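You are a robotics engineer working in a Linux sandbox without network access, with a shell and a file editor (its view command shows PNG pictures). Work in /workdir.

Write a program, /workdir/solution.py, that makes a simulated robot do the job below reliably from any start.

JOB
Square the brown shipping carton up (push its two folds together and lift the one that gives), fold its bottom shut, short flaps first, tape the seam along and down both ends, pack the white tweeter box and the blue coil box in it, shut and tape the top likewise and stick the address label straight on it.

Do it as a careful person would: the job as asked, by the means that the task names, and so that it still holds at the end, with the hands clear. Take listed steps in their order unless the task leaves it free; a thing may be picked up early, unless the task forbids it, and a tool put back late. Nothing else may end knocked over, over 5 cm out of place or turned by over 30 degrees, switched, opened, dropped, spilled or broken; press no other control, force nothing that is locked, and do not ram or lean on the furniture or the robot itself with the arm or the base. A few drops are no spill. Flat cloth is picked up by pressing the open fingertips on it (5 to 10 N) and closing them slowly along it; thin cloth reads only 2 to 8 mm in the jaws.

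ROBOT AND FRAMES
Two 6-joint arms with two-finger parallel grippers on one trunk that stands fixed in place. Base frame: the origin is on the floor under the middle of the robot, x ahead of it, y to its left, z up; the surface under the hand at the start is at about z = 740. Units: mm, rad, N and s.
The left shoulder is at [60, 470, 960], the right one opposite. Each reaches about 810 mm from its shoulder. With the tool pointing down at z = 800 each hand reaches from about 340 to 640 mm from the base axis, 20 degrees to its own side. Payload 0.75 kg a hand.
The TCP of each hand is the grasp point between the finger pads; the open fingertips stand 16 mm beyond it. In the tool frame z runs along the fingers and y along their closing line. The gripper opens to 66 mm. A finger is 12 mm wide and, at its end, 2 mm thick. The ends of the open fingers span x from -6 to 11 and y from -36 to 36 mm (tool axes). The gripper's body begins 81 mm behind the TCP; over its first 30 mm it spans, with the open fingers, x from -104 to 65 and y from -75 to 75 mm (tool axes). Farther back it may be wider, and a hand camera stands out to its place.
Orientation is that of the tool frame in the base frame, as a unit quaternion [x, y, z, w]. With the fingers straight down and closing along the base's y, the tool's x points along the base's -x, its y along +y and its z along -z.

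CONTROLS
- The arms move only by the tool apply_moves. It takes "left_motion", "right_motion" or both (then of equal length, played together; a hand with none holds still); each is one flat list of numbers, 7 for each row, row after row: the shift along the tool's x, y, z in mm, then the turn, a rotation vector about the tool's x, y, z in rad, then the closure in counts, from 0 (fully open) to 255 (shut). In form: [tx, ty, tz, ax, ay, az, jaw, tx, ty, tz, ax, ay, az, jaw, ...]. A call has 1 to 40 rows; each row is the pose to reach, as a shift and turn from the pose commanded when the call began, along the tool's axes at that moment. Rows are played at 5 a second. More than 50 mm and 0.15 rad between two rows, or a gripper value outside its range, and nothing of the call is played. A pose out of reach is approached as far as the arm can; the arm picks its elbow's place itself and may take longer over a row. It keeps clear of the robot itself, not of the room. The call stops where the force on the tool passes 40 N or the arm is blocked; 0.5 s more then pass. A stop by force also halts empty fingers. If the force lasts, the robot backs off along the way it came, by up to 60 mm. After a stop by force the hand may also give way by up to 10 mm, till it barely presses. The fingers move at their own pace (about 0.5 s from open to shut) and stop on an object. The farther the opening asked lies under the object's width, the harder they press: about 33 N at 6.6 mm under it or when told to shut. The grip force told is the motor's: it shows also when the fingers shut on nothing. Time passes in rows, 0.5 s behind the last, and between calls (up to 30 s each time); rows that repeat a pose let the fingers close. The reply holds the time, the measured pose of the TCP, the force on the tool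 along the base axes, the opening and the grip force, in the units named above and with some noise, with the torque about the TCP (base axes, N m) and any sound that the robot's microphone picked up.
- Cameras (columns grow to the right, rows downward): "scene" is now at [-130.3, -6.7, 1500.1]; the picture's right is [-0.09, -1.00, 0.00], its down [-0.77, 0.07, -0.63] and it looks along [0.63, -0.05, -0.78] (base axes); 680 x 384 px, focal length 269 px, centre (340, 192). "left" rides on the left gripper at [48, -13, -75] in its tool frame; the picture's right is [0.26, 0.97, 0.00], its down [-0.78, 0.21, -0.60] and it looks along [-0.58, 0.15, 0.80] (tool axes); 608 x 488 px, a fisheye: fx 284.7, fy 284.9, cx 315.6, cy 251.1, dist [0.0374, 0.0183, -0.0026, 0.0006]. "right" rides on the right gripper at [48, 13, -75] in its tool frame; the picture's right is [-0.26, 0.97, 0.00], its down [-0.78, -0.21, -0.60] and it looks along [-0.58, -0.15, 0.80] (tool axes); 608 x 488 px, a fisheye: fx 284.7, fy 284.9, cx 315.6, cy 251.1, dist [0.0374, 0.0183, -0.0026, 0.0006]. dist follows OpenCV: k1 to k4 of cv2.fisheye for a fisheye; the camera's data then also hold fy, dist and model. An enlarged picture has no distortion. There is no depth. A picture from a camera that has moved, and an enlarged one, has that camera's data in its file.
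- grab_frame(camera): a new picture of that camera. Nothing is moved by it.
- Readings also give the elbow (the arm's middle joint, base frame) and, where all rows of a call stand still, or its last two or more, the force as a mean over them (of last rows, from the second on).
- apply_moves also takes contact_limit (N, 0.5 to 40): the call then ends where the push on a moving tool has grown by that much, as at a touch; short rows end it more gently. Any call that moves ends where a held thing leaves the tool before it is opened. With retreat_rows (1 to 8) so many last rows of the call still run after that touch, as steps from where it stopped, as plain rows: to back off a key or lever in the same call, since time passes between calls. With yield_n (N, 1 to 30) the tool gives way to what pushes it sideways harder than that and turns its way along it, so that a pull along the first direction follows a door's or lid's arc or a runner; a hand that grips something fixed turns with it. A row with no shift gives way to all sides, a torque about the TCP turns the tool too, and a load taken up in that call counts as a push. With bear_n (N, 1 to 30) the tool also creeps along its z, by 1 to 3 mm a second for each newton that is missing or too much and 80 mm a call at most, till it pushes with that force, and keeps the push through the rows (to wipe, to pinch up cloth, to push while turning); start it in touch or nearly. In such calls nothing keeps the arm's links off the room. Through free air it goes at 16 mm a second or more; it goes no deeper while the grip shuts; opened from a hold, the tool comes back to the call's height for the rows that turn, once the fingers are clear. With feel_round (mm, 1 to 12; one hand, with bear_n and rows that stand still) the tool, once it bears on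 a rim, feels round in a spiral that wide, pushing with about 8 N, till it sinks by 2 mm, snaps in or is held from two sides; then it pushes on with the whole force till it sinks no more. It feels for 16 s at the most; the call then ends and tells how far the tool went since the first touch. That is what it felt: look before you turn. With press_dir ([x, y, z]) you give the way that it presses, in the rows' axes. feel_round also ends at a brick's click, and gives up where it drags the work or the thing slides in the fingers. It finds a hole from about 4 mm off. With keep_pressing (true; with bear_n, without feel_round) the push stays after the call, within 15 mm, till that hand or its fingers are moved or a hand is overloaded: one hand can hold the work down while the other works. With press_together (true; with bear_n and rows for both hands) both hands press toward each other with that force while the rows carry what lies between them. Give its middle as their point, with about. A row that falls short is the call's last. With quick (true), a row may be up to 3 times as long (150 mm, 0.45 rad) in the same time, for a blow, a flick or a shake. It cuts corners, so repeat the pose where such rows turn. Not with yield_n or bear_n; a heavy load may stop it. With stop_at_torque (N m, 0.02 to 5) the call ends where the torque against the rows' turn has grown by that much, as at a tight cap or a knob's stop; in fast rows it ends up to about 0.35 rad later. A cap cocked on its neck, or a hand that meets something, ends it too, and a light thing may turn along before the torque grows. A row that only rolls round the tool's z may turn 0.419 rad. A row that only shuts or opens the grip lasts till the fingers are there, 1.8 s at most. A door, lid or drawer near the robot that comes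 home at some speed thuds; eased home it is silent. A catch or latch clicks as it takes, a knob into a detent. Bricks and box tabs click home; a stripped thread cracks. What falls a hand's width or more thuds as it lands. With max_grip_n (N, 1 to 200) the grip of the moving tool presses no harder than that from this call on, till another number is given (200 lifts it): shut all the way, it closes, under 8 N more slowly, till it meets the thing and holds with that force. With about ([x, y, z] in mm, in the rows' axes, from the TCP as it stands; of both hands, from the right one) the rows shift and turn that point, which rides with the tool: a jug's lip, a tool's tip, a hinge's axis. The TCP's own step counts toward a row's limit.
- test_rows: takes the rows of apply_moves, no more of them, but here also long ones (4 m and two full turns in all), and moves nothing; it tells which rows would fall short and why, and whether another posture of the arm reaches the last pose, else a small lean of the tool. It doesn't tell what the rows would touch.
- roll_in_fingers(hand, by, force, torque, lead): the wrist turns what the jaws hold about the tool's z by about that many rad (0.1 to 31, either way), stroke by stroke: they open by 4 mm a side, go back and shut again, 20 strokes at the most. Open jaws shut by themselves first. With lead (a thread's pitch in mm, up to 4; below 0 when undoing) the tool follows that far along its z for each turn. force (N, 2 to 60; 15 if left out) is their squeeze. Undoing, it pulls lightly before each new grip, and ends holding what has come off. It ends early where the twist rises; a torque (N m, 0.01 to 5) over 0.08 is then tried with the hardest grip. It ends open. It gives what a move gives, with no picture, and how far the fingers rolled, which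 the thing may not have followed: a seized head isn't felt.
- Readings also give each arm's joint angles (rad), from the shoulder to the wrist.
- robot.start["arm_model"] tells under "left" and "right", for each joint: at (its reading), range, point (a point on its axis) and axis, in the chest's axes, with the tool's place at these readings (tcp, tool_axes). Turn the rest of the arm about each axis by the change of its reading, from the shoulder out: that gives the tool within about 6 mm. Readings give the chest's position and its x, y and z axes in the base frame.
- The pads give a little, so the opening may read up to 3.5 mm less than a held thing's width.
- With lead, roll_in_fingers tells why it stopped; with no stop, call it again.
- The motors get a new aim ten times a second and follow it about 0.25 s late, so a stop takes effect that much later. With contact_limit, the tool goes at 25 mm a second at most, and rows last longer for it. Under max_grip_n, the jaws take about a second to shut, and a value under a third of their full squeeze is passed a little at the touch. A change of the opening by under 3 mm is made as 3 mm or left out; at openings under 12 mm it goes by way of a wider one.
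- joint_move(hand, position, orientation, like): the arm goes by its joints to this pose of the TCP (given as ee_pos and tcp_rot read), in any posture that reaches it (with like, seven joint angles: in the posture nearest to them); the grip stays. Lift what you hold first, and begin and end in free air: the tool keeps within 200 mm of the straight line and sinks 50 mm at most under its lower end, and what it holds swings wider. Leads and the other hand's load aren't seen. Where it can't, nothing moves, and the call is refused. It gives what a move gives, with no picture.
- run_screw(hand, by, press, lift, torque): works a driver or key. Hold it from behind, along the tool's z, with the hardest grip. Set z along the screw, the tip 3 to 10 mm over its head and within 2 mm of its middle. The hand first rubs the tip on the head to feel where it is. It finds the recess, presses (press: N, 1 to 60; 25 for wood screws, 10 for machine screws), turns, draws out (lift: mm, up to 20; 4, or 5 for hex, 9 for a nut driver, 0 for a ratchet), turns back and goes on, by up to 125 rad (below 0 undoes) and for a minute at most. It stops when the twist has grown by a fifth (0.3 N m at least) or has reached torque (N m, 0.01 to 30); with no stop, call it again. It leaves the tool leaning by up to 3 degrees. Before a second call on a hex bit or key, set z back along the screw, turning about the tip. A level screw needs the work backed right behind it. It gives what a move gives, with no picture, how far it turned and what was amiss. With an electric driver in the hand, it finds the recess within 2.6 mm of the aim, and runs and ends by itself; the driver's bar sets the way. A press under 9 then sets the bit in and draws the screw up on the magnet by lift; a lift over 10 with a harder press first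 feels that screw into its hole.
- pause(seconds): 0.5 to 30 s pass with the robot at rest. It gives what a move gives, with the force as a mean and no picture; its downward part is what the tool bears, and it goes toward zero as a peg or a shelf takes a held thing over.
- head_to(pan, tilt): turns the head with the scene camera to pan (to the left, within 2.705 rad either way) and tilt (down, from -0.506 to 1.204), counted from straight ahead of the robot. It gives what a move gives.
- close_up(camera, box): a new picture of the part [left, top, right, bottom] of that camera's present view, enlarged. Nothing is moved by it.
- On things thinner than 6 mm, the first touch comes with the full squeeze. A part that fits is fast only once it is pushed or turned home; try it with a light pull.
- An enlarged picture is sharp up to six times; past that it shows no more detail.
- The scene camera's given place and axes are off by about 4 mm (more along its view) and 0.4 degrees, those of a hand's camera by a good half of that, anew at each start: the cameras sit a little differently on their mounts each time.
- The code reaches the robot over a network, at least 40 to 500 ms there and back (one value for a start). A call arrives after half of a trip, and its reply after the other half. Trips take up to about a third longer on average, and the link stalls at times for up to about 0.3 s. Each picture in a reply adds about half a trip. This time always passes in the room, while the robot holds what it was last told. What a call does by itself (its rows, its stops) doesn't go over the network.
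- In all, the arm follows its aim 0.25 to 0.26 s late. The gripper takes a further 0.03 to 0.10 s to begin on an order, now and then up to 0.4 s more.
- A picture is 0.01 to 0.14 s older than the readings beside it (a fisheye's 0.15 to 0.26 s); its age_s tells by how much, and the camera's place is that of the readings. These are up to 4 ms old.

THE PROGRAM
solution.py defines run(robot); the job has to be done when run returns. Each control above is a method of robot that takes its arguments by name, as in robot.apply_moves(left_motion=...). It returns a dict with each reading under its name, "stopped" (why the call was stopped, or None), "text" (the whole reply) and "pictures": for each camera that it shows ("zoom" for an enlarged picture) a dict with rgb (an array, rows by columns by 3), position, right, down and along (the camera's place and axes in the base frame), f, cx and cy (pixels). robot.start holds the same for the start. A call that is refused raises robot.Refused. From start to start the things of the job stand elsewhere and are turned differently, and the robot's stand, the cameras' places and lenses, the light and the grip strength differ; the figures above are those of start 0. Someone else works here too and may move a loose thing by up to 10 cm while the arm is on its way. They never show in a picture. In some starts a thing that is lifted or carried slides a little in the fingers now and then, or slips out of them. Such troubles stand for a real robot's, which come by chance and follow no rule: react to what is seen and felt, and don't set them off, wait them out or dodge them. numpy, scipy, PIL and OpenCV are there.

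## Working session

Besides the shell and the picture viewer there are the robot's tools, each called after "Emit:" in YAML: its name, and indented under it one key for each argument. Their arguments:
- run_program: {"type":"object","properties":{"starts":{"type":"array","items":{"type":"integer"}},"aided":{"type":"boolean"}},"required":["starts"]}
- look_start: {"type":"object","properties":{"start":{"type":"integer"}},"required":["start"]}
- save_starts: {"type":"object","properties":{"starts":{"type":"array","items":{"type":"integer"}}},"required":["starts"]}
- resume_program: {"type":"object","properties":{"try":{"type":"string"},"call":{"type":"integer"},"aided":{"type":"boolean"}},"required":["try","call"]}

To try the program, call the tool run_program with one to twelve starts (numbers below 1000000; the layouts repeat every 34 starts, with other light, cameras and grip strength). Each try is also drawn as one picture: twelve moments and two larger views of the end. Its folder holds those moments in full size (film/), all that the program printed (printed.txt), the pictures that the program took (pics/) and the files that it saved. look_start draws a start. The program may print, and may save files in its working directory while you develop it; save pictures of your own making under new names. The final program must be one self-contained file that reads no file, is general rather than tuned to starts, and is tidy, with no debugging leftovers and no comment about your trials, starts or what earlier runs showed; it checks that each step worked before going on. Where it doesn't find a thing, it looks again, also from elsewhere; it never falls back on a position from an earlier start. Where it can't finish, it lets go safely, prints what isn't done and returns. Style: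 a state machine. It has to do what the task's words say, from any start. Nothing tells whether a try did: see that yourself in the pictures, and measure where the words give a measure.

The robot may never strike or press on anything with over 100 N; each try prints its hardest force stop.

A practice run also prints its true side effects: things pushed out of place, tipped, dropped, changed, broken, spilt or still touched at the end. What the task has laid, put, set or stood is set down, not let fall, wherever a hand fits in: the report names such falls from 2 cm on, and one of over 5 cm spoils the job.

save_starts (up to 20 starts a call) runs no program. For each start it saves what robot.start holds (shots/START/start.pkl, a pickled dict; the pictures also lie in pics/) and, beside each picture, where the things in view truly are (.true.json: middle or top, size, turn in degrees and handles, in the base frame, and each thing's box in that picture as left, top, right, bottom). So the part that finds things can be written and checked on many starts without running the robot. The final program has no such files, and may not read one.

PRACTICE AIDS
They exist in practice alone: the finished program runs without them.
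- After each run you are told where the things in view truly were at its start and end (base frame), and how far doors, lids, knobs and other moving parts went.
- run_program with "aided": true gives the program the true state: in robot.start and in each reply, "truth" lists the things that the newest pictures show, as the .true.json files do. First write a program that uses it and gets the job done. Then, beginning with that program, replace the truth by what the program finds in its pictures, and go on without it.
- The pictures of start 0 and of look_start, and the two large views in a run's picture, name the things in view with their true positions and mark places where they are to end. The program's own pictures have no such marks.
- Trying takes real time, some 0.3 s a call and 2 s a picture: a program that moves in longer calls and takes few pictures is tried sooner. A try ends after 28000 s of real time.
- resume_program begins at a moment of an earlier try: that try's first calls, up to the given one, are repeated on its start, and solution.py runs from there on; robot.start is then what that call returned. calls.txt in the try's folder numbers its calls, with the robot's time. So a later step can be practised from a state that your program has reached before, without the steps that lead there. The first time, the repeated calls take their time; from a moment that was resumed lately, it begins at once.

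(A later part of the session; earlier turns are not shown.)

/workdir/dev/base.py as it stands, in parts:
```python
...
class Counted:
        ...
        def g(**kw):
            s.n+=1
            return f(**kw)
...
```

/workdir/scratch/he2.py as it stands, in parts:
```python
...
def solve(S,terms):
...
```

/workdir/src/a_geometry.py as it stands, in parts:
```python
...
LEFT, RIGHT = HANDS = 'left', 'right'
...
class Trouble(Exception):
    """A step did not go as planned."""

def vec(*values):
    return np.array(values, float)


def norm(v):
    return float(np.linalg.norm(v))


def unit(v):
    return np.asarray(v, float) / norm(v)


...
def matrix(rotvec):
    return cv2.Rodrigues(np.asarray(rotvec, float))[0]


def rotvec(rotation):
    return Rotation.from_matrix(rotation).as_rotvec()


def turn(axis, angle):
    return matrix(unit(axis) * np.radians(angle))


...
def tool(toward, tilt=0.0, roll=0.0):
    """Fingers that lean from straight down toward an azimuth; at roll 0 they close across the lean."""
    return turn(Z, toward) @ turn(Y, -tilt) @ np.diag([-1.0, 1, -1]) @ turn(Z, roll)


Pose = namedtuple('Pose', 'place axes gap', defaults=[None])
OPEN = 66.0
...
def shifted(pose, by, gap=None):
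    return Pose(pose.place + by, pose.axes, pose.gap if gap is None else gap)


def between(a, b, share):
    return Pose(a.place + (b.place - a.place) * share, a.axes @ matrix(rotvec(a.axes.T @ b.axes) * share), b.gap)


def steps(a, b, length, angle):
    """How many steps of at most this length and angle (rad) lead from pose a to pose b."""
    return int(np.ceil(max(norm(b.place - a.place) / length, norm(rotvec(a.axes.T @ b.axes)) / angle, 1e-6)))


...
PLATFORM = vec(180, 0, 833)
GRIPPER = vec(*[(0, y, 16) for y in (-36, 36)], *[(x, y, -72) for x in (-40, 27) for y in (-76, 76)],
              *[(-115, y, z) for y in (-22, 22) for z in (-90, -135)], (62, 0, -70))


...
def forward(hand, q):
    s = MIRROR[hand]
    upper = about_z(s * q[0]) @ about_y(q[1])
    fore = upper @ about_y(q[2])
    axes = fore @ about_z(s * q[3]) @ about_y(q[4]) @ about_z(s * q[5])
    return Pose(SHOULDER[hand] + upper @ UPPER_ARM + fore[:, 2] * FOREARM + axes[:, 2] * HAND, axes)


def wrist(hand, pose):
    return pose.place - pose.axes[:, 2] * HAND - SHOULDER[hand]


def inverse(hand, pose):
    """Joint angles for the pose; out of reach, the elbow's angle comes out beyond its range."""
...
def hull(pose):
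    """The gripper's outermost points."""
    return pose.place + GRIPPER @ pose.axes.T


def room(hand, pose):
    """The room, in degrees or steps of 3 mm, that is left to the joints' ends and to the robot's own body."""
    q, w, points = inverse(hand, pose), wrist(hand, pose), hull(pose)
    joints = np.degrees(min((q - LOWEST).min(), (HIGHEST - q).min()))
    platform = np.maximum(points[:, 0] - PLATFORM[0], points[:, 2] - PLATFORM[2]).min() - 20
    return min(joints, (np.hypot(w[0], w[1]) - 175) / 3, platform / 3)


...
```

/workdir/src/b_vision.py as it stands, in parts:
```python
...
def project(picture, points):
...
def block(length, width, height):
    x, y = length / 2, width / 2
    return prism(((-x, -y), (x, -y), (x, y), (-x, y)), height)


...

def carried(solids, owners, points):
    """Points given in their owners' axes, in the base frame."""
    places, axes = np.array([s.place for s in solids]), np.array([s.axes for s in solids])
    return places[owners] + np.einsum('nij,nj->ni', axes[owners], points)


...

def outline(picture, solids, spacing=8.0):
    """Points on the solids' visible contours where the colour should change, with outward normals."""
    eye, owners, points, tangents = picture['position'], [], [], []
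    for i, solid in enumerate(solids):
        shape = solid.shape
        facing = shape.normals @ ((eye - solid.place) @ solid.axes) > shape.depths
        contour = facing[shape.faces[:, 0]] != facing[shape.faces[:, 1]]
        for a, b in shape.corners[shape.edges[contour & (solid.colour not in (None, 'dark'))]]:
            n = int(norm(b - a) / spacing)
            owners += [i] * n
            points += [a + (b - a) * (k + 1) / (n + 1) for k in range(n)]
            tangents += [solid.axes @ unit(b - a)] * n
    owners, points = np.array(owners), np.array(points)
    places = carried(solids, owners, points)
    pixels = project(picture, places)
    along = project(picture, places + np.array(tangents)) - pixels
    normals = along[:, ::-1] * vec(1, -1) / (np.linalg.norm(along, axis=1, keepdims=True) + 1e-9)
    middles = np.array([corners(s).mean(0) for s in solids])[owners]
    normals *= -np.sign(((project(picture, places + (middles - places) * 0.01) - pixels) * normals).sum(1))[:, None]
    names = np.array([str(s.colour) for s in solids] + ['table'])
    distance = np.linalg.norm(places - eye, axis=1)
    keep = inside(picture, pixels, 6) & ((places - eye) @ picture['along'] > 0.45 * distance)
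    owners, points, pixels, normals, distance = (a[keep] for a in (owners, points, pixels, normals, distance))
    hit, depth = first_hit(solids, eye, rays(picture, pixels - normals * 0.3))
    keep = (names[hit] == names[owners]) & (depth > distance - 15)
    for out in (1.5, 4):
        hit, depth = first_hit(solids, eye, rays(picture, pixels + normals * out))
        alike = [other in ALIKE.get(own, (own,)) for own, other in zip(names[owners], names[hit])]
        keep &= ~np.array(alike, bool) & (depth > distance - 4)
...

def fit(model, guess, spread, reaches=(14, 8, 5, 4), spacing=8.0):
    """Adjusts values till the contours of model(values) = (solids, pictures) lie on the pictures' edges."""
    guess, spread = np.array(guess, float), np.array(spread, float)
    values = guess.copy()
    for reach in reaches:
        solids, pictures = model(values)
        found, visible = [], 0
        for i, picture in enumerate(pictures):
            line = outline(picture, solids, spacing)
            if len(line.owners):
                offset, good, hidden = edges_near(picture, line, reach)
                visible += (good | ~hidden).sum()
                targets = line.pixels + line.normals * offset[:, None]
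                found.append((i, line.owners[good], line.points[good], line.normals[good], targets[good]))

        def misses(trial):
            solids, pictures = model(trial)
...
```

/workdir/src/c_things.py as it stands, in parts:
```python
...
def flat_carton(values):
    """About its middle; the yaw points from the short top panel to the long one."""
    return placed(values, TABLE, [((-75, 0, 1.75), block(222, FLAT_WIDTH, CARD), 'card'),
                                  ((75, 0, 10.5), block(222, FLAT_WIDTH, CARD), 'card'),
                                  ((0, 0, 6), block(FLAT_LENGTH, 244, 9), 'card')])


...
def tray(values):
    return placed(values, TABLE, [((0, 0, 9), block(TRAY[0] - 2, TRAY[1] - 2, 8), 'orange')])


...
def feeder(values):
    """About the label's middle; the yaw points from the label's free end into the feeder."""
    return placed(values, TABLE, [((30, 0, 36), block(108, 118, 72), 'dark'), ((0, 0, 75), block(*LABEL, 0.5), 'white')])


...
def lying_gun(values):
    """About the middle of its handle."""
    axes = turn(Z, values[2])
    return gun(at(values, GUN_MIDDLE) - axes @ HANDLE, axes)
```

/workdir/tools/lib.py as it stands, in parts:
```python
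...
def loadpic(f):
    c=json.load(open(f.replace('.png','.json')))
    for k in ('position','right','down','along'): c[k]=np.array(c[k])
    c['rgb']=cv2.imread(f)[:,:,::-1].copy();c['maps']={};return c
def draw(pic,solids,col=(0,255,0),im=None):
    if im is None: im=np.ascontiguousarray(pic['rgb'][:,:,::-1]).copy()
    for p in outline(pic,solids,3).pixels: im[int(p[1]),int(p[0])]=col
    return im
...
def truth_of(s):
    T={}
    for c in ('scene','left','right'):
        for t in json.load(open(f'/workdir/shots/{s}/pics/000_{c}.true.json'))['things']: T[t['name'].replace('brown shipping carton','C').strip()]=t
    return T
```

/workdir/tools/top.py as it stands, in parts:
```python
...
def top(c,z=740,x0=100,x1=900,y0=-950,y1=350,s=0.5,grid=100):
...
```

View /workdir/start0/pics/000_scene.png

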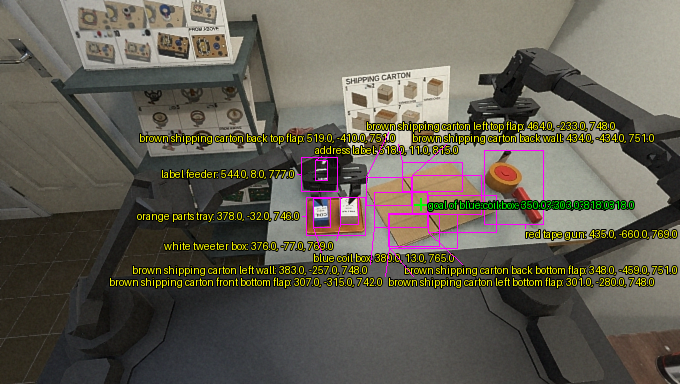

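```bash
cd /workdir; cat tools/top.py; cat scratch/t1.py; python3 - <<'E'
import sys;sys.path.insert(0,'tools')
from lib import *
for s in range(34):
    T=truth_of(s)
    def f(n):
        t=T.get(n)
        return '%4d %4d %4d'%(t['centre'][0],t['centre'][1],t.get('yaw',0)) if t else '   -    -    -'
    print('%2d'%s,'C',f('C'),'| tray',f('orange parts tray'),'| W',f('white tweeter box'),'| B',f('blue coil box'),'| lab',f('address label'),'| gun',f('red tape gun'))
print(list(T))
E
```

```text
import sys; sys.path.insert(0,'/workdir/dev')
from base import *
def top(c,z=740,x0=100,x1=900,y0=-950,y1=350,s=0.5,grid=100):
    xs=np.arange(x1,x0,-1/s);ys=np.arange(y1,y0,-1/s)
    G=np.stack(np.meshgrid(xs,ys,indexing='ij'),-1);P=np.concatenate([G,np.full(G.shape[:2]+(1,),z)],-1).reshape(-1,3)
    uv=project(c,P).reshape(G.shape[:2]+(2,)).astype(np.float32)
    im=cv2.remap(np.ascontiguousarray(c['rgb'][:,:,::-1]),uv[...,0]-.5,uv[...,1]-.5,cv2.INTER_CUBIC)
    if grid:
      for x in range(int(np.ceil(x0/grid)*grid),int(x1),grid):
        for y in range(int(np.ceil(y0/grid)*grid),int(y1),grid):
            cv2.drawMarker(im,(int((y1-y)*s),int((x1-x)*s)),(255,0,0) if y else (0,0,255),cv2.MARKER_CROSS,5)
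        cv2.putText(im,str(x),(0,int((x1-x)*s)),0,0.35,(0,255,255))
      for y in range(int(np.ceil(y0/grid)*grid),int(y1),grid): cv2.putText(im,str(y),(int((y1-y)*s)-12,10),0,0.35,(0,255,255))
    return im
if __name__=='__main__':
    ims=[]
    for s in sys.argv[1:]:
        im=top(loadpic(f'shots/{s}/pics/000_scene.png'));cv2.putText(im,s,(30,40),0,1,(0,0,255),2);ims.append(im)
    cv2.imwrite('scratch/m.png',np.vstack([np.hstack(ims[i:i+3]) for i in range(0,len(ims),3)]))
import sys;sys.path.insert(0,'/workdir/tools')
from lib import *
ims=[]
p=loadpic(_g.glob('runs/003*/pics/005_zoom.png')[0]) if 0 else None
import glob
p=loadpic(glob.glob('runs/003*/pics/005_zoom.png')[0]);st=int(glob.glob('runs/003*')[0].split('start')[1]);g=truth_of(st)['red tape gun'];v=[*g['handles'][0][:2],g['yaw']]
f=fit(lambda x:(lying_gun(x),[p]),v,[10,10,5]);print(v,f);ims.append(wire(p,lying_gun(f.values)))
p=loadpic('runs/056_start27/pics/305_zoom.png');m=lambda x:standing_carton(x,True)
s,v=search(p,m,[360,-200,-90,90,90,90,90,90],60,range(-30,31,6));f=fit(lambda x:(m(x),[p]),v,[10,10,5,3,1,1,1,1]);print(s,v,f);ims.append(wire(p,m(f.values)))
p=loadpic('runs/069_start27/pics/365_scene.png');m=lambda x:standing_carton(x,False)
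t=time.time();s,v=search(p,m,[380,-300,-90,90,0,0,0,0],300,range(-90,90,8));f=fit(lambda x:(m(x),[p]),v,[10,10,5,3,5,5,5,5],(6,4,3));print(s,v,f,time.time()-t);ims.append(wire(p,m(f.values)))
p=loadpic('runs/073_start27/pics/004_zoom.png');s,v=search(p,feeder,[500,0,0],60,range(-45,46,6));f=fit(lambda x:(feeder(x),[p]),v,[10,10,5]);print(s,v,f);ims.append(wire(p,feeder(f.values)))
p=loadpic('runs/069_start27/pics/366_zoom.png');m=lambda x:tray(x[:3])+box('white',x[3:6])+box('blue',x[6:9]);f=fit(lambda x:(m(x),[p]),[335,67,95,335,41,77,330,111,97],[10,10,5]*3);print(f);ims.append(wire(p,m(f.values)))
mont(ims,2,1.3)
 0 C  392 -290  -74 | tray  378  -32   88 | W  376  -77   86 | B  380   13   90 | lab  518   11  -98 | gun  435 -660    0
 1 C  382 -320   16 | tray  329  -41  -75 | W  317    2  -77 | B  341  -84  -73 | lab  487   66  -92 | gun  479 -657    0
 2 C    -    -    - | tray  454   45   77 | W  444    1   75 | B  465   89   79 | lab  606  -27 -103 | gun    -    -    -
 3 C  409 -287  -69 | tray  326   -3 -101 | W  334   41 -103 | B  317  -48  -99 | lab  473   86  -89 | gun  399 -646    6
 4 C  342 -371  -65 | tray  313  -37   79 | W  304  -81   77 | B  322    7   81 | lab  461  -99  -80 | gun  345 -723    5
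 5 C  470 -226  -53 | tray  435   58  -86 | W  432  103  -88 | B  438   13  -84 | lab  584   92 -118 | gun  583 -654   -2
 6 C  436 -279  -93 | tray  404   14  -94 | W  407   59  -96 | B  401  -31  -92 | lab  547   42  -82 | gun    -    -    -
 7 C  397 -307  -58 | tray  347   -1  103 | W  357  -45  101 | B  337   43  105 | lab  509   70 -110 | gun    -    -    -
 8 C    -    -    - | tray  348   -3  171 | W  393  -10  169 | B  304    4  173 | lab  513   36  -88 | gun    -    -    -
 9 C    -    -    - | tray  350   42   70 | W  335    0   68 | B  365   84   72 | lab  515   49 -105 | gun  417 -622   10
10 C  432 -266 -114 | tray  366  -11   97 | W  372  -56   95 | B  361   33   99 | lab  508   36 -100 | gun    -    -    -
11 C    -    -    - | tray  380  -88 -168 | W  424  -78 -170 | B  336  -97 -166 | lab  556  -23  -85 | gun    -    -    -
12 C    -    -    - | tray  328   17   90 | W  329  -28   88 | B  328   62   92 | lab  465   41  -83 | gun  369 -682   19
13 C  377 -223  -97 | tray  326   27  -91 | W  327   72  -93 | B  326  -18  -89 | lab  490   -5  -83 | gun    -    -    -
14 C  406 -313  -94 | tray  336    6 -165 | W  380   17 -167 | B  292   -5 -163 | lab  508  -14 -101 | gun    -    -    -
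15 C    -    -    - | tray  329  -20   98 | W  335  -65   96 | B  322   24  100 | lab  498   46  -63 | gun    -    -    -
16 C  443 -236  -79 | tray  334   35  -74 | W  322   79  -76 | B  346   -8  -72 | lab  494   20 -110 | gun    -    -    -
17 C  438 -282  -84 | tray  335  -29  -98 | W  341   16 -100 | B  329  -74  -96 | lab  499   25  -90 | gun  430 -655    5
18 C  402 -367  -74 | tray  310  -45  -90 | W  310    0  -92 | B  310  -90  -88 | lab  462    3  -88 | gun  411 -706   14
19 C    -    -    - | tray    -    -    - | W  385   25  -92 | B  385  -65  -88 | lab  549  -25  -90 | gun  480 -705    5
20 C  411 -316 -105 | tray  364  -18    3 | W  319  -20    1 | B  409  -15    5 | lab  512  -11  -90 | gun  420 -656   -9
21 C  373 -295  -66 | tray  347   -4  100 | W  354  -48   98 | B  339   40  102 | lab  510   22  -74 | gun  446 -665   15
22 C  430 -237  -70 | tray  340   62 -176 | W  385   66 -178 | B  296   59 -174 | lab  510   32  -93 | gun    -    -    -
23 C  374 -306  -80 | tray  345  -62    3 | W  300  -64    1 | B  390  -60    5 | lab  527   36  -88 | gun  483 -671   10
24 C    -    -    - | tray  409  -13 -103 | W  420   30 -105 | B  399  -57 -101 | lab  568    2  -77 | gun    -    -    -
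25 C  420 -355  -90 | tray  311 -106   90 | W  311 -151   88 | B  311  -61   92 | lab  499  -25  -90 | gun  430 -705    5
26 C  393 -358 -110 | tray  351  -54  -73 | W  338  -11  -75 | B  364  -97  -71 | lab  519    7  -86 | gun  482 -689   -1
27 C  383 -249  -73 | tray  335   66   95 | W  339   22   93 | B  330  111   97 | lab  507   14 -123 | gun  460 -595   10
28 C  389 -291  -93 | tray  352   46  -96 | W  357   91  -98 | B  347    1  -94 | lab  502   72  -73 | gun    -    -    -
29 C  458 -292  -96 | tray  370  -65  -91 | W  371  -20  -93 | B  370 -110  -89 | lab  510    5  -82 | gun  455 -667   -7
30 C  412 -318  -91 | tray  339  -65  -23 | W  298  -47  -25 | B  380  -82  -21 | lab  517   -3  -99 | gun    -    -    -
31 C    -    -    - | tray  388  -33  -96 | W  393   12  -98 | B  384  -78  -94 | lab  530  -18  -98 | gun  470 -708   15
32 C  411 -246  -82 | tray  358   23  180 | W  403   23  178 | B  313   23 -178 | lab  515  -22 -104 | gun  409 -647   -2
33 C    -    -    - | tray  357   69 -180 | W  402   69  178 | B  312   69 -178 | lab  507  -16  -91 | gun  430 -702    5
['white tweeter box', 'C inside', 'blue coil box', 'address label', 'C front bottom flap', 'C left bottom flap', 'C back bottom flap', 'C left wall', 'C back wall', 'orange parts tray', 'C left top flap', 'C front top flap', 'C back top flap', 'label feeder', 'red tape gun']
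```

```bash
cd /workdir; python3 - <<'E'
import sys;sys.path.insert(0,'tools');sys.path.insert(0,'dev')
import cv2,numpy as np
from top import top,loadpic
ims=[]
for s in range(34):
    im=top(loadpic(f'shots/{s}/pics/000_scene.png'),x0=130,x1=780,y0=-900,y1=260,s=0.29,grid=0);cv2.putText(im,str(s),(5,25),0,0.8,(0,0,255),2)
    for x in (200,400,600):
        for y in (-600,-400,-200,0): cv2.drawMarker(im,(int((260-y)*.29),int((780-x)*.29)),(255,0,0),cv2.MARKER_CROSS,5)
    ims.append(im)
ims.append(ims[0]*0)
cv2.imwrite('scratch/m.png',np.vstack([np.hstack(ims[i:i+5]) for i in range(0,len(ims),5)]))
E
```

```text
(no output)
```

View /workdir/scratch/m.png

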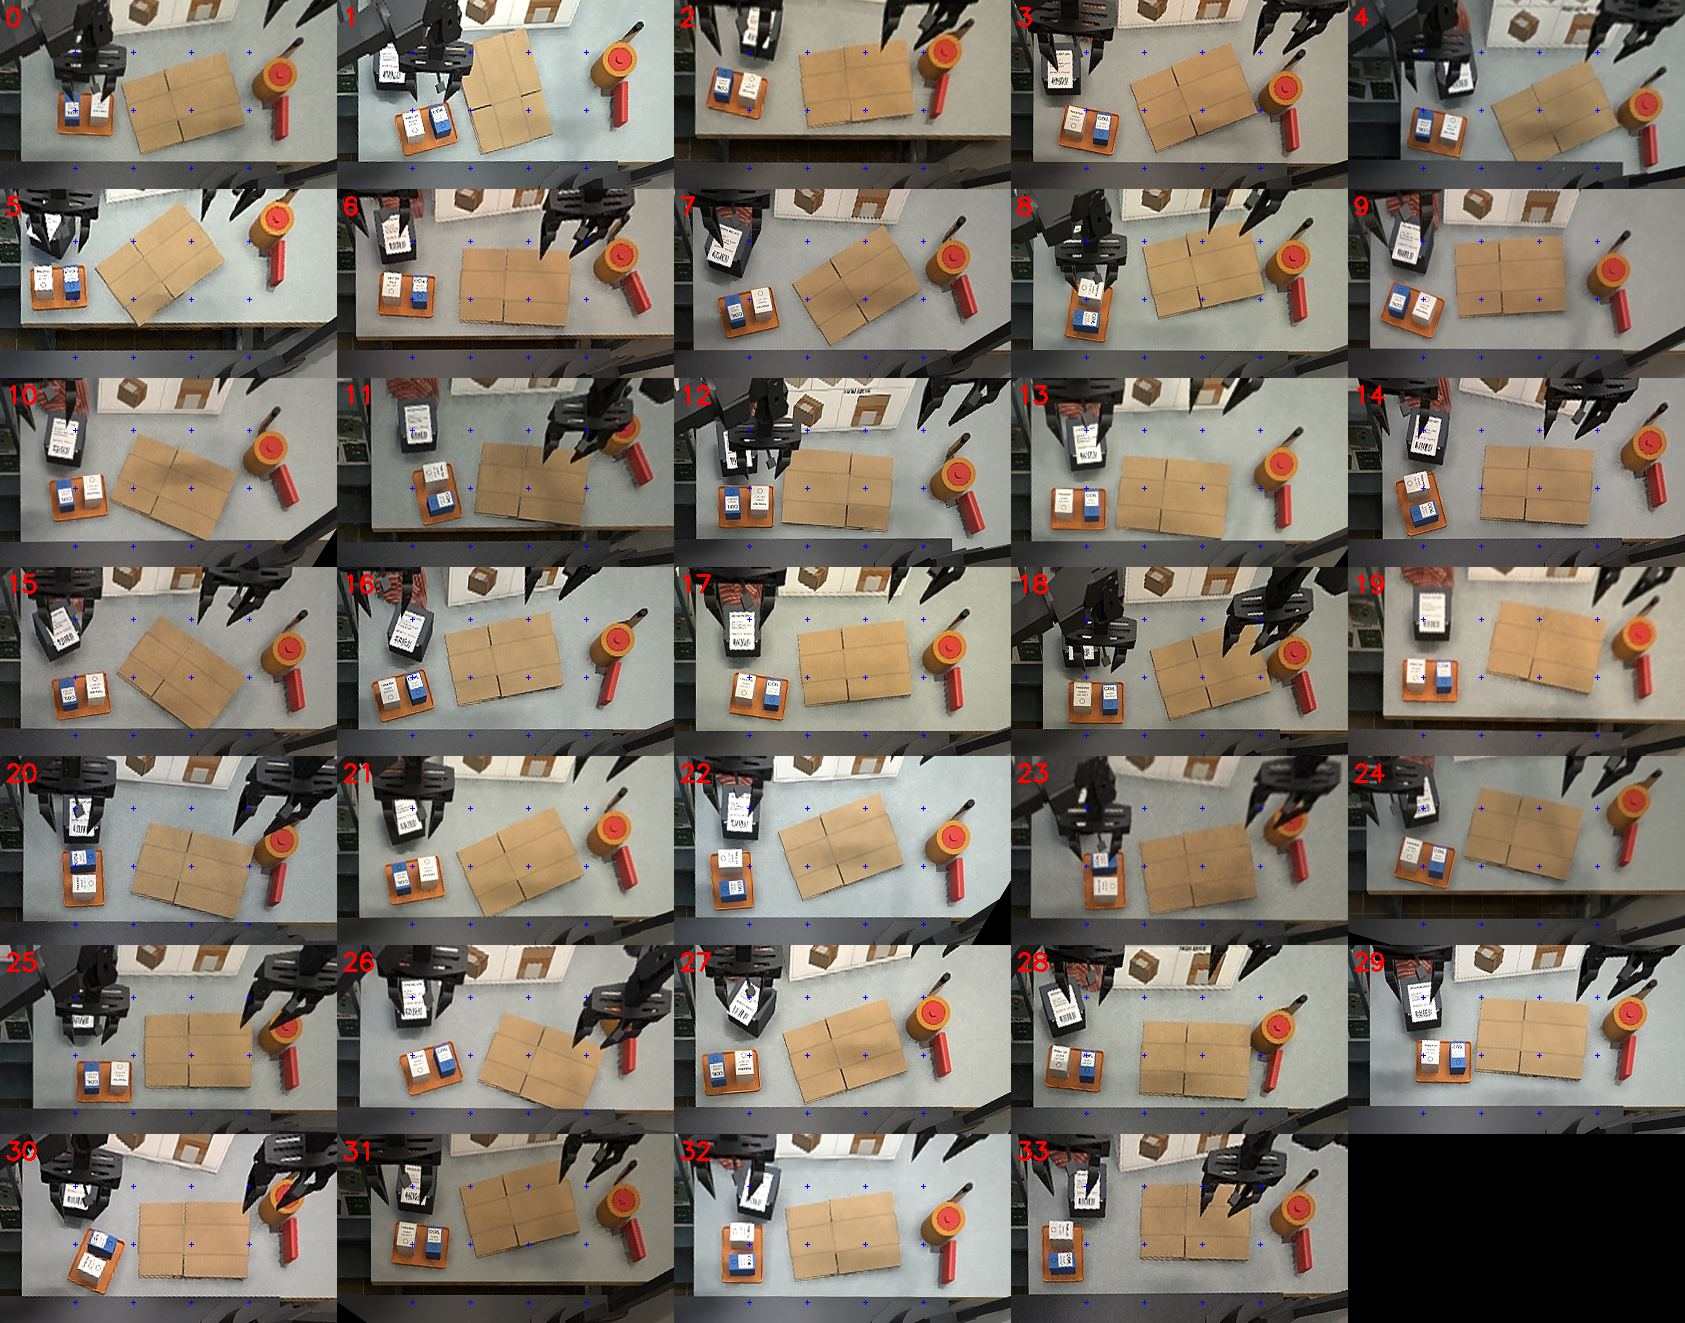

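```bash
cd /workdir; python3 - <<'E'
import re
p='src/a_geometry.py';s=open(p).read()
s=s.replace('''GRIPPER = vec(*[(0, y, 16) for y in (-36, 36)], *[(x, y, -72) for x in (-40, 27) for y in (-76, 76)],
              *[(-115, y, z) for y in (-22, 22) for z in (-90, -135)], (62, 0, -70))
''','''# Points on the gripper, in tool axes: a finger from its pad outward, the rail, the cameras and the wrist.
FINGER = vec((2, 2, 16), (-14, 13, -10), (11, 13, -10), (-29, 23, -40), (24, 23, -40))
BODY = vec(*itertools.product((-40, 27), (-76, -38, 0, 38, 76), (-72, -102)),
           *itertools.product((-115, -78), (-22, 22), (-90, -135)), (62, -15, -70), (62, 15, -70),
           *itertools.product((-30, 30), (-30, 30), (-150, -200)))
''')
s=s.replace('''    return pose.place + GRIPPER @ pose.axes.T
''','''    finger = FINGER + Y * (OPEN if pose.gap is None else pose.gap) / 2
    return pose.place + np.vstack([finger, finger * vec(1, -1, 1), BODY]) @ pose.axes.T
''')
s=s.replace('''Pose = namedtuple(''','''def flush(toward, tilt, wall):
    """A leaning tool, rolled so that the edges of its fingertips lie along the wall with the normal `wall`."""
    axes = tool(toward, tilt)
    edge = unit(np.cross(axes[:, 2], wall))
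    return np.stack([edge, np.cross(axes[:, 2], edge), axes[:, 2]], 1)


Pose = namedtuple(''')
s=s.replace('''def vec(*values):''','''def check(condition, complaint):
    if not condition:
        raise Trouble(complaint)


def vec(*values):''')
open(p,'w').write(s)
p='src/b_vision.py';s=open(p).read()
s=s.replace('''def outline(picture, solids, spacing=8.0):
    """Points on the solids' visible contours where the colour should change, with outward normals."""
    eye, owners, points, tangents = picture['position'], [], [], []
    for i, solid in enumerate(solids):''','''def outline(picture, solids, others=(), spacing=8.0):
    """Points on the solids' visible contours where the colour should change, with outward normals."""
    eye, owners, points, tangents = picture['position'], [], [], []
    for i, solid in enumerate(solids):''')
s=s.replace('''    names = np.array([str(s.colour) for s in solids] + ['table'])
''','''    solids = [*solids, *others]
    names = np.array([str(s.colour) for s in solids] + ['table'])
''')
s=s.replace("def fit(model, guess, spread, reaches=(14, 8, 5, 4), spacing=8.0):","def fit(model, guess, spread, others=(), reaches=(14, 8, 5, 4)):")
s=s.replace("line = outline(picture, solids, spacing)","line = outline(picture, solids, others)")
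s=s.replace('''def carried(''','''def clearance(points, solids):
    """How far the points keep off the solids, at least."""
    return min([(((points - s.place) @ s.axes) @ s.shape.normals.T - s.shape.depths).max(1).min() for s in solids], default=np.inf)


def carried(''')
open(p,'w').write(s)
E
sed -i 's/outline(pic,solids,3)/outline(pic,solids,(),3)/' tools/lib.py
cat > src/d_rig.py <<'E'


# ---------------------------------------------------------------- the robot

SCENE = 'scene'
SAG = {LEFT: 0.15, RIGHT: 0.5}


class Stopped(Trouble):
    """The robot ended a move early."""


def corrected(picture, errors):
    """The picture with its camera's true place. Errors: six joint offsets, then the mount's shift and turn."""
    read = true = Pose(np.zeros(3), np.eye(3))
    if picture['camera'] in HANDS:
        read, true = (forward(picture['camera'], picture['joints'] + offsets) for offsets in (0, errors[:6]))
    place, axes = picture['given']
    right, down, along = (true.axes @ matrix(errors[9:]) @ read.axes.T @ axes).T
    return {**picture, 'position': true.place + true.axes @ (read.axes.T @ (place - read.place) + errors[6:9]),
            'right': right, 'down': down, 'along': along}


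class Arm:
    """One arm: the pose wanted (aim), the pose sent for it, and where the hand has got to."""

    def __init__(self, hand, reply):
        self.hand, self.errors = hand, np.zeros(12)
        self.read(reply)
        self.restart(OPEN)

    def read(self, reply):
        self.joints = np.delete(reply[self.hand + '_joint angles'], 2)
        self.gap = reply[self.hand + '_finger_gap']

    def restart(self, gap):
        """After a stop the robot counts its rows from where the hand is."""
        self.aim, self.sent = self.pose._replace(gap=gap), forward(self.hand, self.joints)
        self.slack, self.trim = np.zeros(6), np.zeros(6)

    @property
    def pose(self):
        return forward(self.hand, self.joints + self.errors[:6])

    @property
    def lag(self):
        return self.pose.place - self.aim.place

    def command(self, pose):
        """Takes a new aim, and gives the pose to send for it: one that leads by the joints' friction and sag."""
        q = inverse(self.hand, pose)
        travel = np.degrees(q - inverse(self.hand, self.aim))
        self.aim, self.slack = pose, np.clip(self.slack + np.clip(travel / 0.12, -1.2, 1.2), -1, 1)
        far = (norm(wrist(self.hand, pose)[:2]) - 450) / 100
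        friction = vec(0.12, 1.0 + 0.2 * far, 0.38, 0.1, 0.2, 0.18)
        sag = vec(0, SAG[self.hand] + 0.3 * far, 0.15, 0, 0.1, 0)
        lead = np.radians(self.slack * friction - sag) + self.trim
        return forward(self.hand, q + lead - self.errors[:6])._replace(gap=pose.gap)

    def learn(self):
        """Trims the lead by what the hand, at rest in free air, falls short of its aim."""
        miss = inverse(self.hand, self.aim) - self.joints - self.errors[:6]
        big = np.abs(miss) > np.radians(0.12)
        self.trim += miss * big * np.where(miss * self.slack < 0, 0.5, 0.8)
        self.slack = np.where(big, np.sign(miss), self.slack)


class Rig:
    """The robot's controls, in the base frame and calibrated."""

    def __init__(self, robot):
        self.robot = robot
        self.arms = {hand: Arm(hand, robot.start) for hand in HANDS}
        self.head_errors, self.view = np.zeros(12), None

    def call(self, control, **arguments):
        try:
            reply = getattr(self.robot, control)(**arguments)
        except self.robot.Refused as refusal:
            raise Trouble(f'{control} was refused: {refusal}') from None
        if 'left_joint angles' in reply:
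            for arm in self.arms.values():
                arm.read(reply)
        return reply

    def wait(self, seconds):
        for part in np.diff(np.linspace(0, seconds, int(np.ceil(seconds / 30)) + 1)):
            self.call('pause', seconds=float(part))

    def move(self, plan, step=12.0, angle=0.1, rest=2, **options):
        """Takes each hand of the plan through its poses, in time with the other, and rests there for some rows."""
        aims = {hand: [self.arms[hand].aim] for hand in plan}
        for goals in zip(*plan.values()):
            n = max(steps(aims[hand][-1], goal, step, angle) for hand, goal in zip(plan, goals))
            for path, goal in zip(aims.values(), goals):
                start = path[-1]
                goal = goal._replace(gap=start.gap) if goal.gap is None else goal
                path += [between(start, goal, k / n) for k in range(1, n + 1)]
        for hand, path in aims.items():
            limit = min(room(hand, path[0]), 0) - 3
            check(all(room(hand, pose) > limit for pose in path[1:]), f'the {hand} hand cannot follow its path')
        rows = {hand: [self.arms[hand].sent] for hand in plan}
        for poses in list(zip(*aims.values()))[1:]:
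            goals = [self.arms[hand].command(pose) for hand, pose in zip(plan, poses)]
            n = max(steps(path[-1], goal, 48, 0.145) for path, goal in zip(rows.values(), goals))
            for path, goal in zip(rows.values(), goals):
                path += [between(path[-1], goal, k / n) for k in range(1, n + 1)]
        rows = {hand: path[1:] + path[-1:] * rest for hand, path in rows.items()}
        for first in range(0, len(rows[hand]), 40):
            self.send({hand: path[first:first + 40] for hand, path in rows.items()}, options)

    def send(self, rows, options):
        motions = {}
        for hand, path in rows.items():
            place, axes, _ = self.arms[hand].sent
            motions[hand + '_motion'] = [float(x) for pose in path for x in (
                *(axes.T @ (pose.place - place)), *rotvec(axes.T @ pose.axes), round(255 * (1 - pose.gap / OPEN)))]
        reply = self.call('apply_moves', **motions, **options)
        stop = reply['stopped'] or ('out of reach' in reply['text'] and 'a row was out of reach')
        for hand, path in rows.items():
            self.arms[hand].sent = path[-1]
            if stop:
                self.arms[hand].restart(path[-1].gap)
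        if stop:
            raise Stopped(stop)

    def shift(self, hand, by, gap=None, **options):
        self.move({hand: [shifted(self.arms[hand].aim, by, gap)]}, **options)

    def grip(self, hand, gap, force=200):
        """Opens or shuts the fingers, and gives the opening that they have come to."""
        self.shift(hand, 0, gap, rest=7, max_grip_n=force)
        return self.arms[hand].gap

    def settle(self, *hands):
        for _ in range(3):
            off = [self.arms[hand] for hand in hands if norm(self.arms[hand].lag) > 1.5]
            if not off:
                break
            for arm in off:
                arm.learn()
            self.move({arm.hand: [arm.aim] for arm in off})

    def turn_head(self, pan, tilt):
        self.call('head_to', pan=pan, tilt=tilt)
        self.view = self.look(SCENE)

    def look(self, camera, points=None):
        """A calibrated picture; the scene camera zooms in on the points."""
        if points is None or camera != SCENE:
            picture = self.call('grab_frame', camera=camera)['pictures'][camera]
        else:
            pixels, size = project(self.view, points), vec(*self.view['rgb'].shape[1::-1])
            half = size / 2 * np.clip((np.ptp(pixels, axis=0) + 24) / size, 1 / 5, 1).max()
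            middle = np.clip((pixels.min(0) + pixels.max(0)) / 2, half, size - half)
            box = [int(round(x)) for x in (*(middle - half), *(middle + half))]
            picture = self.call('close_up', camera=camera, box=box)['pictures']['zoom']
        axes = np.stack([picture['right'], picture['down'], picture['along']], 1)
        picture = {**picture, 'camera': camera, 'given': (vec(*picture['position']), axes), 'maps': {}}
        if camera == SCENE:
            return corrected(picture, self.head_errors)
        return corrected({**picture, 'joints': self.arms[camera].joints}, self.arms[camera].errors)
E
cat > scratch/design.py <<'E'
import sys;sys.path.insert(0,'/workdir/tools')
from lib import *
T,D=pickle.load(open('runs/067_start27/D.pkl','rb'))
np.set_printoptions(precision=5)
print(D[8][1]);print({k:v for k,v in D[8][3].items() if k!='rgb'});print({k:v for k,v in D[1][3].items() if k!='rgb'},D[1][3]['rgb'].shape)
st=pickle.load(open('shots/27/start.pkl','rb'));print(st['left_joint angles'],st['left_ee_pos'],forward(LEFT,np.delete(st['left_joint angles'],2)).place)
E
python3 scratch/design.py
```

```text
[0.93  0.524 1.412 0.501 0.456 2.491]
{'position': array([ 402. ,  -27.2, 1032. ]), 'right': array([-0.8445, -0.5012,  0.1885]), 'down': array([-0.5297,  0.8336, -0.1566]), 'along': array([-0.0786, -0.2321, -0.9695]), 'f': 284.7, 'cx': 315.6, 'cy': 251.1, 'fy': 284.9, 'dist': array([ 0.0374,  0.0183, -0.0026,  0.0006]), 'model': 'fisheye', 'age_s': 0.262}
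{'position': array([-132.8,  -27.1, 1503. ]), 'right': array([-0.3435, -0.9391,  0.    ]), 'down': array([-0.7055,  0.2581, -0.6601]), 'along': array([ 0.6199, -0.2268, -0.7512]), 'f': 542.3, 'cx': 326.0, 'cy': 156.0, 'age_s': 0.087} (384, 680, 3)
[0.991, 0.705, 0.0, 0.766, 0.0, 1.686, 0.991] [352.9, 21.9, 979.3] [353.20834  22.26987 980.10598]
```

```bash
cd /workdir; cat > scratch/design.py <<'E'
import sys;sys.path.insert(0,'/workdir/tools')
from lib import *
rng=np.random.default_rng(1)
st=pickle.load(open('shots/27/start.pkl','rb'))
T,D=pickle.load(open('runs/067_start27/D.pkl','rb'))
mount={}
for h in HANDS:
    p=st['pictures'][h];P=forward(h,np.delete(st[h+'_joint angles'],2));ax=np.stack([p['right'],p['down'],p['along']],1)
    mount[h]=(P.axes.T@(p['position']-P.place),P.axes.T@ax,p)
def fake(h,P):
    o,ax,p=mount[h];return {**p,'camera':h,'joints':inverse(h,P),'given':(P.place+P.axes@o,P.axes@ax)}
def world(v): return flat_carton(v[:3])+tray(v[3:6])+box('white',v[6:9])+box('blue',v[9:12])+lying_gun(v[12:15])+feeder(v[15:18])
v0=vec(410,-370,-85,345,0,90,345,-45,88,345,45,92,350,-680,5,510,15,0)
arm=np.r_[np.radians([0.7,1,1,2,1.3,2.5]),[2.5]*3,np.radians([0.25]*3)];head=np.r_[[1e-9]*6,[4]*3,np.radians([0.4]*3)]
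sp=np.r_[[30,30,10]*6,arm,arm,head];x0=np.r_[v0,np.zeros(36)]
sl={LEFT:slice(18,30),RIGHT:slice(30,42),SCENE:slice(42,54)}
def info(pic):
    c=pic['camera'];p=corrected(pic,np.zeros(12));S=world(v0)
    others=[]
    if c in HANDS:
        P=forward(c,pic['joints']);others=[Solid(P.place+P.axes@vec(0,s*45,-30),P.axes,block(40,24,90),None) for s in (-1,1)]
    L=outline(p,S,others)
    f=lambda x:(project(corrected(pic,x[sl[c]]),carried(world(x),L.owners,L.points))*L.normals).sum(1)
    b=f(x0);J=np.stack([(f(x0+d*.01)-b)/.01 for d in np.diag(sp)],1)
    H=J.T@J*0.25*min(1,60/len(b))
    if c in HANDS: # per-picture noise: 0.4mm 0.08deg
        N=J[:,sl[c]][:,6:]*np.r_[[0.4/2.5]*3,[0.08/.25]*3];w=0.25*min(1,60/len(b));A=J.T@N*w
        H=H-A@np.linalg.solve(N.T@N*w+np.eye(6),A.T)
    return H
work={LEFT:[put(vec(330,-130,900),tool(-90,28,-90)),put(vec(270,-180,930),tool(-90,40,180)),put(vec(330,-130,850),tool(-80,42,90)),put(vec(460,20,815),tool(0,58,90)),put(vec(335,100,747),tool(-90,15,90)),put(vec(360,-160,742),tool(-90,35,90)),put(vec(360,-190,850),tool(-90,54,90))],
 RIGHT:[put(vec(330,-340,900),tool(90,12,90)),put(vec(390,-180,930),tool(90,30,180)),put(vec(350,-660,766),tool(5)),put(vec(330,40,773),tool(0,15)),put(vec(300,-230,895),tool(0,50,-90)),put(vec(330,-350,850),tool(90,38,90)),put(vec(380,-530,747),tool(0)),put(vec(330,-230,780),tool(0,20))]}
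G=[]
for h in HANDS:
    for P in work[h]:
        q=inverse(h,P);tp=lambda e:(lambda Q:Q.place+Q.axes@TIP)(forward(h,q+e));g=np.zeros((3,54))
        for i in range(6): g[:,sl[h].start+i]=(tp(np.eye(6)[i]*arm[i]*.01)-tp(0))/.01
        G.append(g)
G=np.array(G)
def cost(H): return np.einsum('nij,jk,nik->n',G,np.linalg.inv(H),G)
H=np.eye(54)
for k in (0,1):
    p=D[k][3];H+=info({**p,'camera':SCENE,'given':(p['position'],np.stack([p['right'],p['down'],p['along']],1))})
C=[]
for h in HANDS:
    n=0
    while n<220:
        a=(rng.integers(25,44)*10,rng.integers(-20,12)*10 if h==LEFT else rng.integers(-60,0)*10,rng.integers(90,103)*10,rng.integers(-12,2)*10 if h==LEFT else rng.integers(-3,13)*10,rng.integers(0,6)*10,rng.choice([0,90,180,-90]))
        P=Pose(vec(*a[:3]),tool(*a[3:]),OPEN);hl=hull(P)
        if room(h,P)<9 or hl[:,2].min()<880 or hl[:,0].max()>500: continue
        if (P.axes@vec(-.58,0,.8))@unit(vec(390,-120 if h==LEFT else -330,740)-P.place-P.axes@vec(48,0,-75))<0.72: continue
        C.append((h,a,info(fake(h,P))));n+=1
pick=[]
for k in range(14):
    i=min([i for i in range(len(C)) if C[i][0]==HANDS[k%2] and i not in pick],key=lambda i:cost(H+C[i][2]).sum());pick.append(i);H=H+C[i][2]
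    if k%2: print(k+1,np.sqrt(cost(H)).round(1))
for r in range(2):
  for k in range(14):
    H=H-C[pick[k]][2];pick[k]=min([i for i in range(len(C)) if C[i][0]==HANDS[k%2] and (i not in pick or i==pick[k])],key=lambda i:cost(H+C[i][2]).sum());H=H+C[pick[k]][2]
print(np.sqrt(cost(H)).round(1))
for h in HANDS:
    for i in pick:
        if C[i][0]==h: a=C[i][1];print(h,[int(x) for x in a],np.degrees(inverse(h,Pose(vec(*a[:3]),tool(*a[3:])))).round())
E
time python3 scratch/design.py
```

```text
2 [5.  4.9 4.9 7.5 4.5 4.9 5.3 4.7 5.  4.8 5.4 5.9 5.1 4.7 5.4]
4 [3.1 3.1 3.3 3.2 3.4 3.1 3.5 2.1 2.6 2.5 3.6 3.2 2.  2.4 3. ]
6 [1.6 1.6 1.6 1.9 1.5 1.6 1.6 1.4 1.7 1.6 2.2 1.8 1.4 1.5 1.7]
8 [1.2 1.2 1.3 1.4 1.2 1.2 1.2 1.1 1.4 1.2 1.7 1.3 1.1 1.2 1.3]
10 [1.1 1.1 1.2 1.2 1.1 1.2 1.2 0.9 1.1 1.  1.5 1.1 0.9 1.  1.1]
12 [0.9 1.  1.  1.  0.9 1.  1.  0.8 1.  0.9 1.4 0.9 0.8 0.9 1. ]
14 [0.9 0.9 0.9 1.  0.9 0.9 0.9 0.7 1.  0.8 1.2 0.9 0.7 0.8 0.9]
[0.9 0.9 0.9 0.9 0.8 0.9 0.9 0.7 0.9 0.8 1.2 0.9 0.7 0.8 0.9]
left [360, -50, 920, 10, 20, 180] [  66.   56.   28.  -19.   91. -105.]
left [310, -30, 920, 0, 40, 0] [ 76.  37.  70. -42.  68.  91.]
left [250, 70, 940, -80, 40, 0] [ 58.   2. 121.  37.  23. -52.]
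left [270, -120, 930, -90, 50, 180] [ 64.  32.  82.  48.  27. 119.]
left [290, 60, 920, -40, 40, 180] [  68.    9.  116.  -45.   25. -115.]
left [420, -140, 920, -80, 50, 180] [ 54.  52.  48.  33.  38. 135.]
left [360, 40, 950, -120, 40, 0] [ 41.  29.  78.  42.  70. -93.]
right [340, -20, 950, -10, 0, 0] [58. 38. 55.  0. 88. 68.]
right [270, -590, 900, 40, 50, 0] [ -67.   -2.  143.   52.   69. -140.]
right [290, -180, 920, -20, 50, 180] [ 76.  12. 117. -54.  69. -55.]
right [270, -600, 920, 120, 30, 0] [ -40.    5.  118.   10.   86. -163.]
right [400, -180, 950, 70, 50, 180] [ 27.   4. 122.  70.  34.  83.]
right [350, -580, 930, 40, 40, 180] [-45.  -5. 132.  48.  60.  67.]
right [370, -70, 920, -10, 50, 180] [ 70.  28.  91. -57.  64. -72.]
real	0m15.581s
user	0m15.670s
sys	0m0.092s
```

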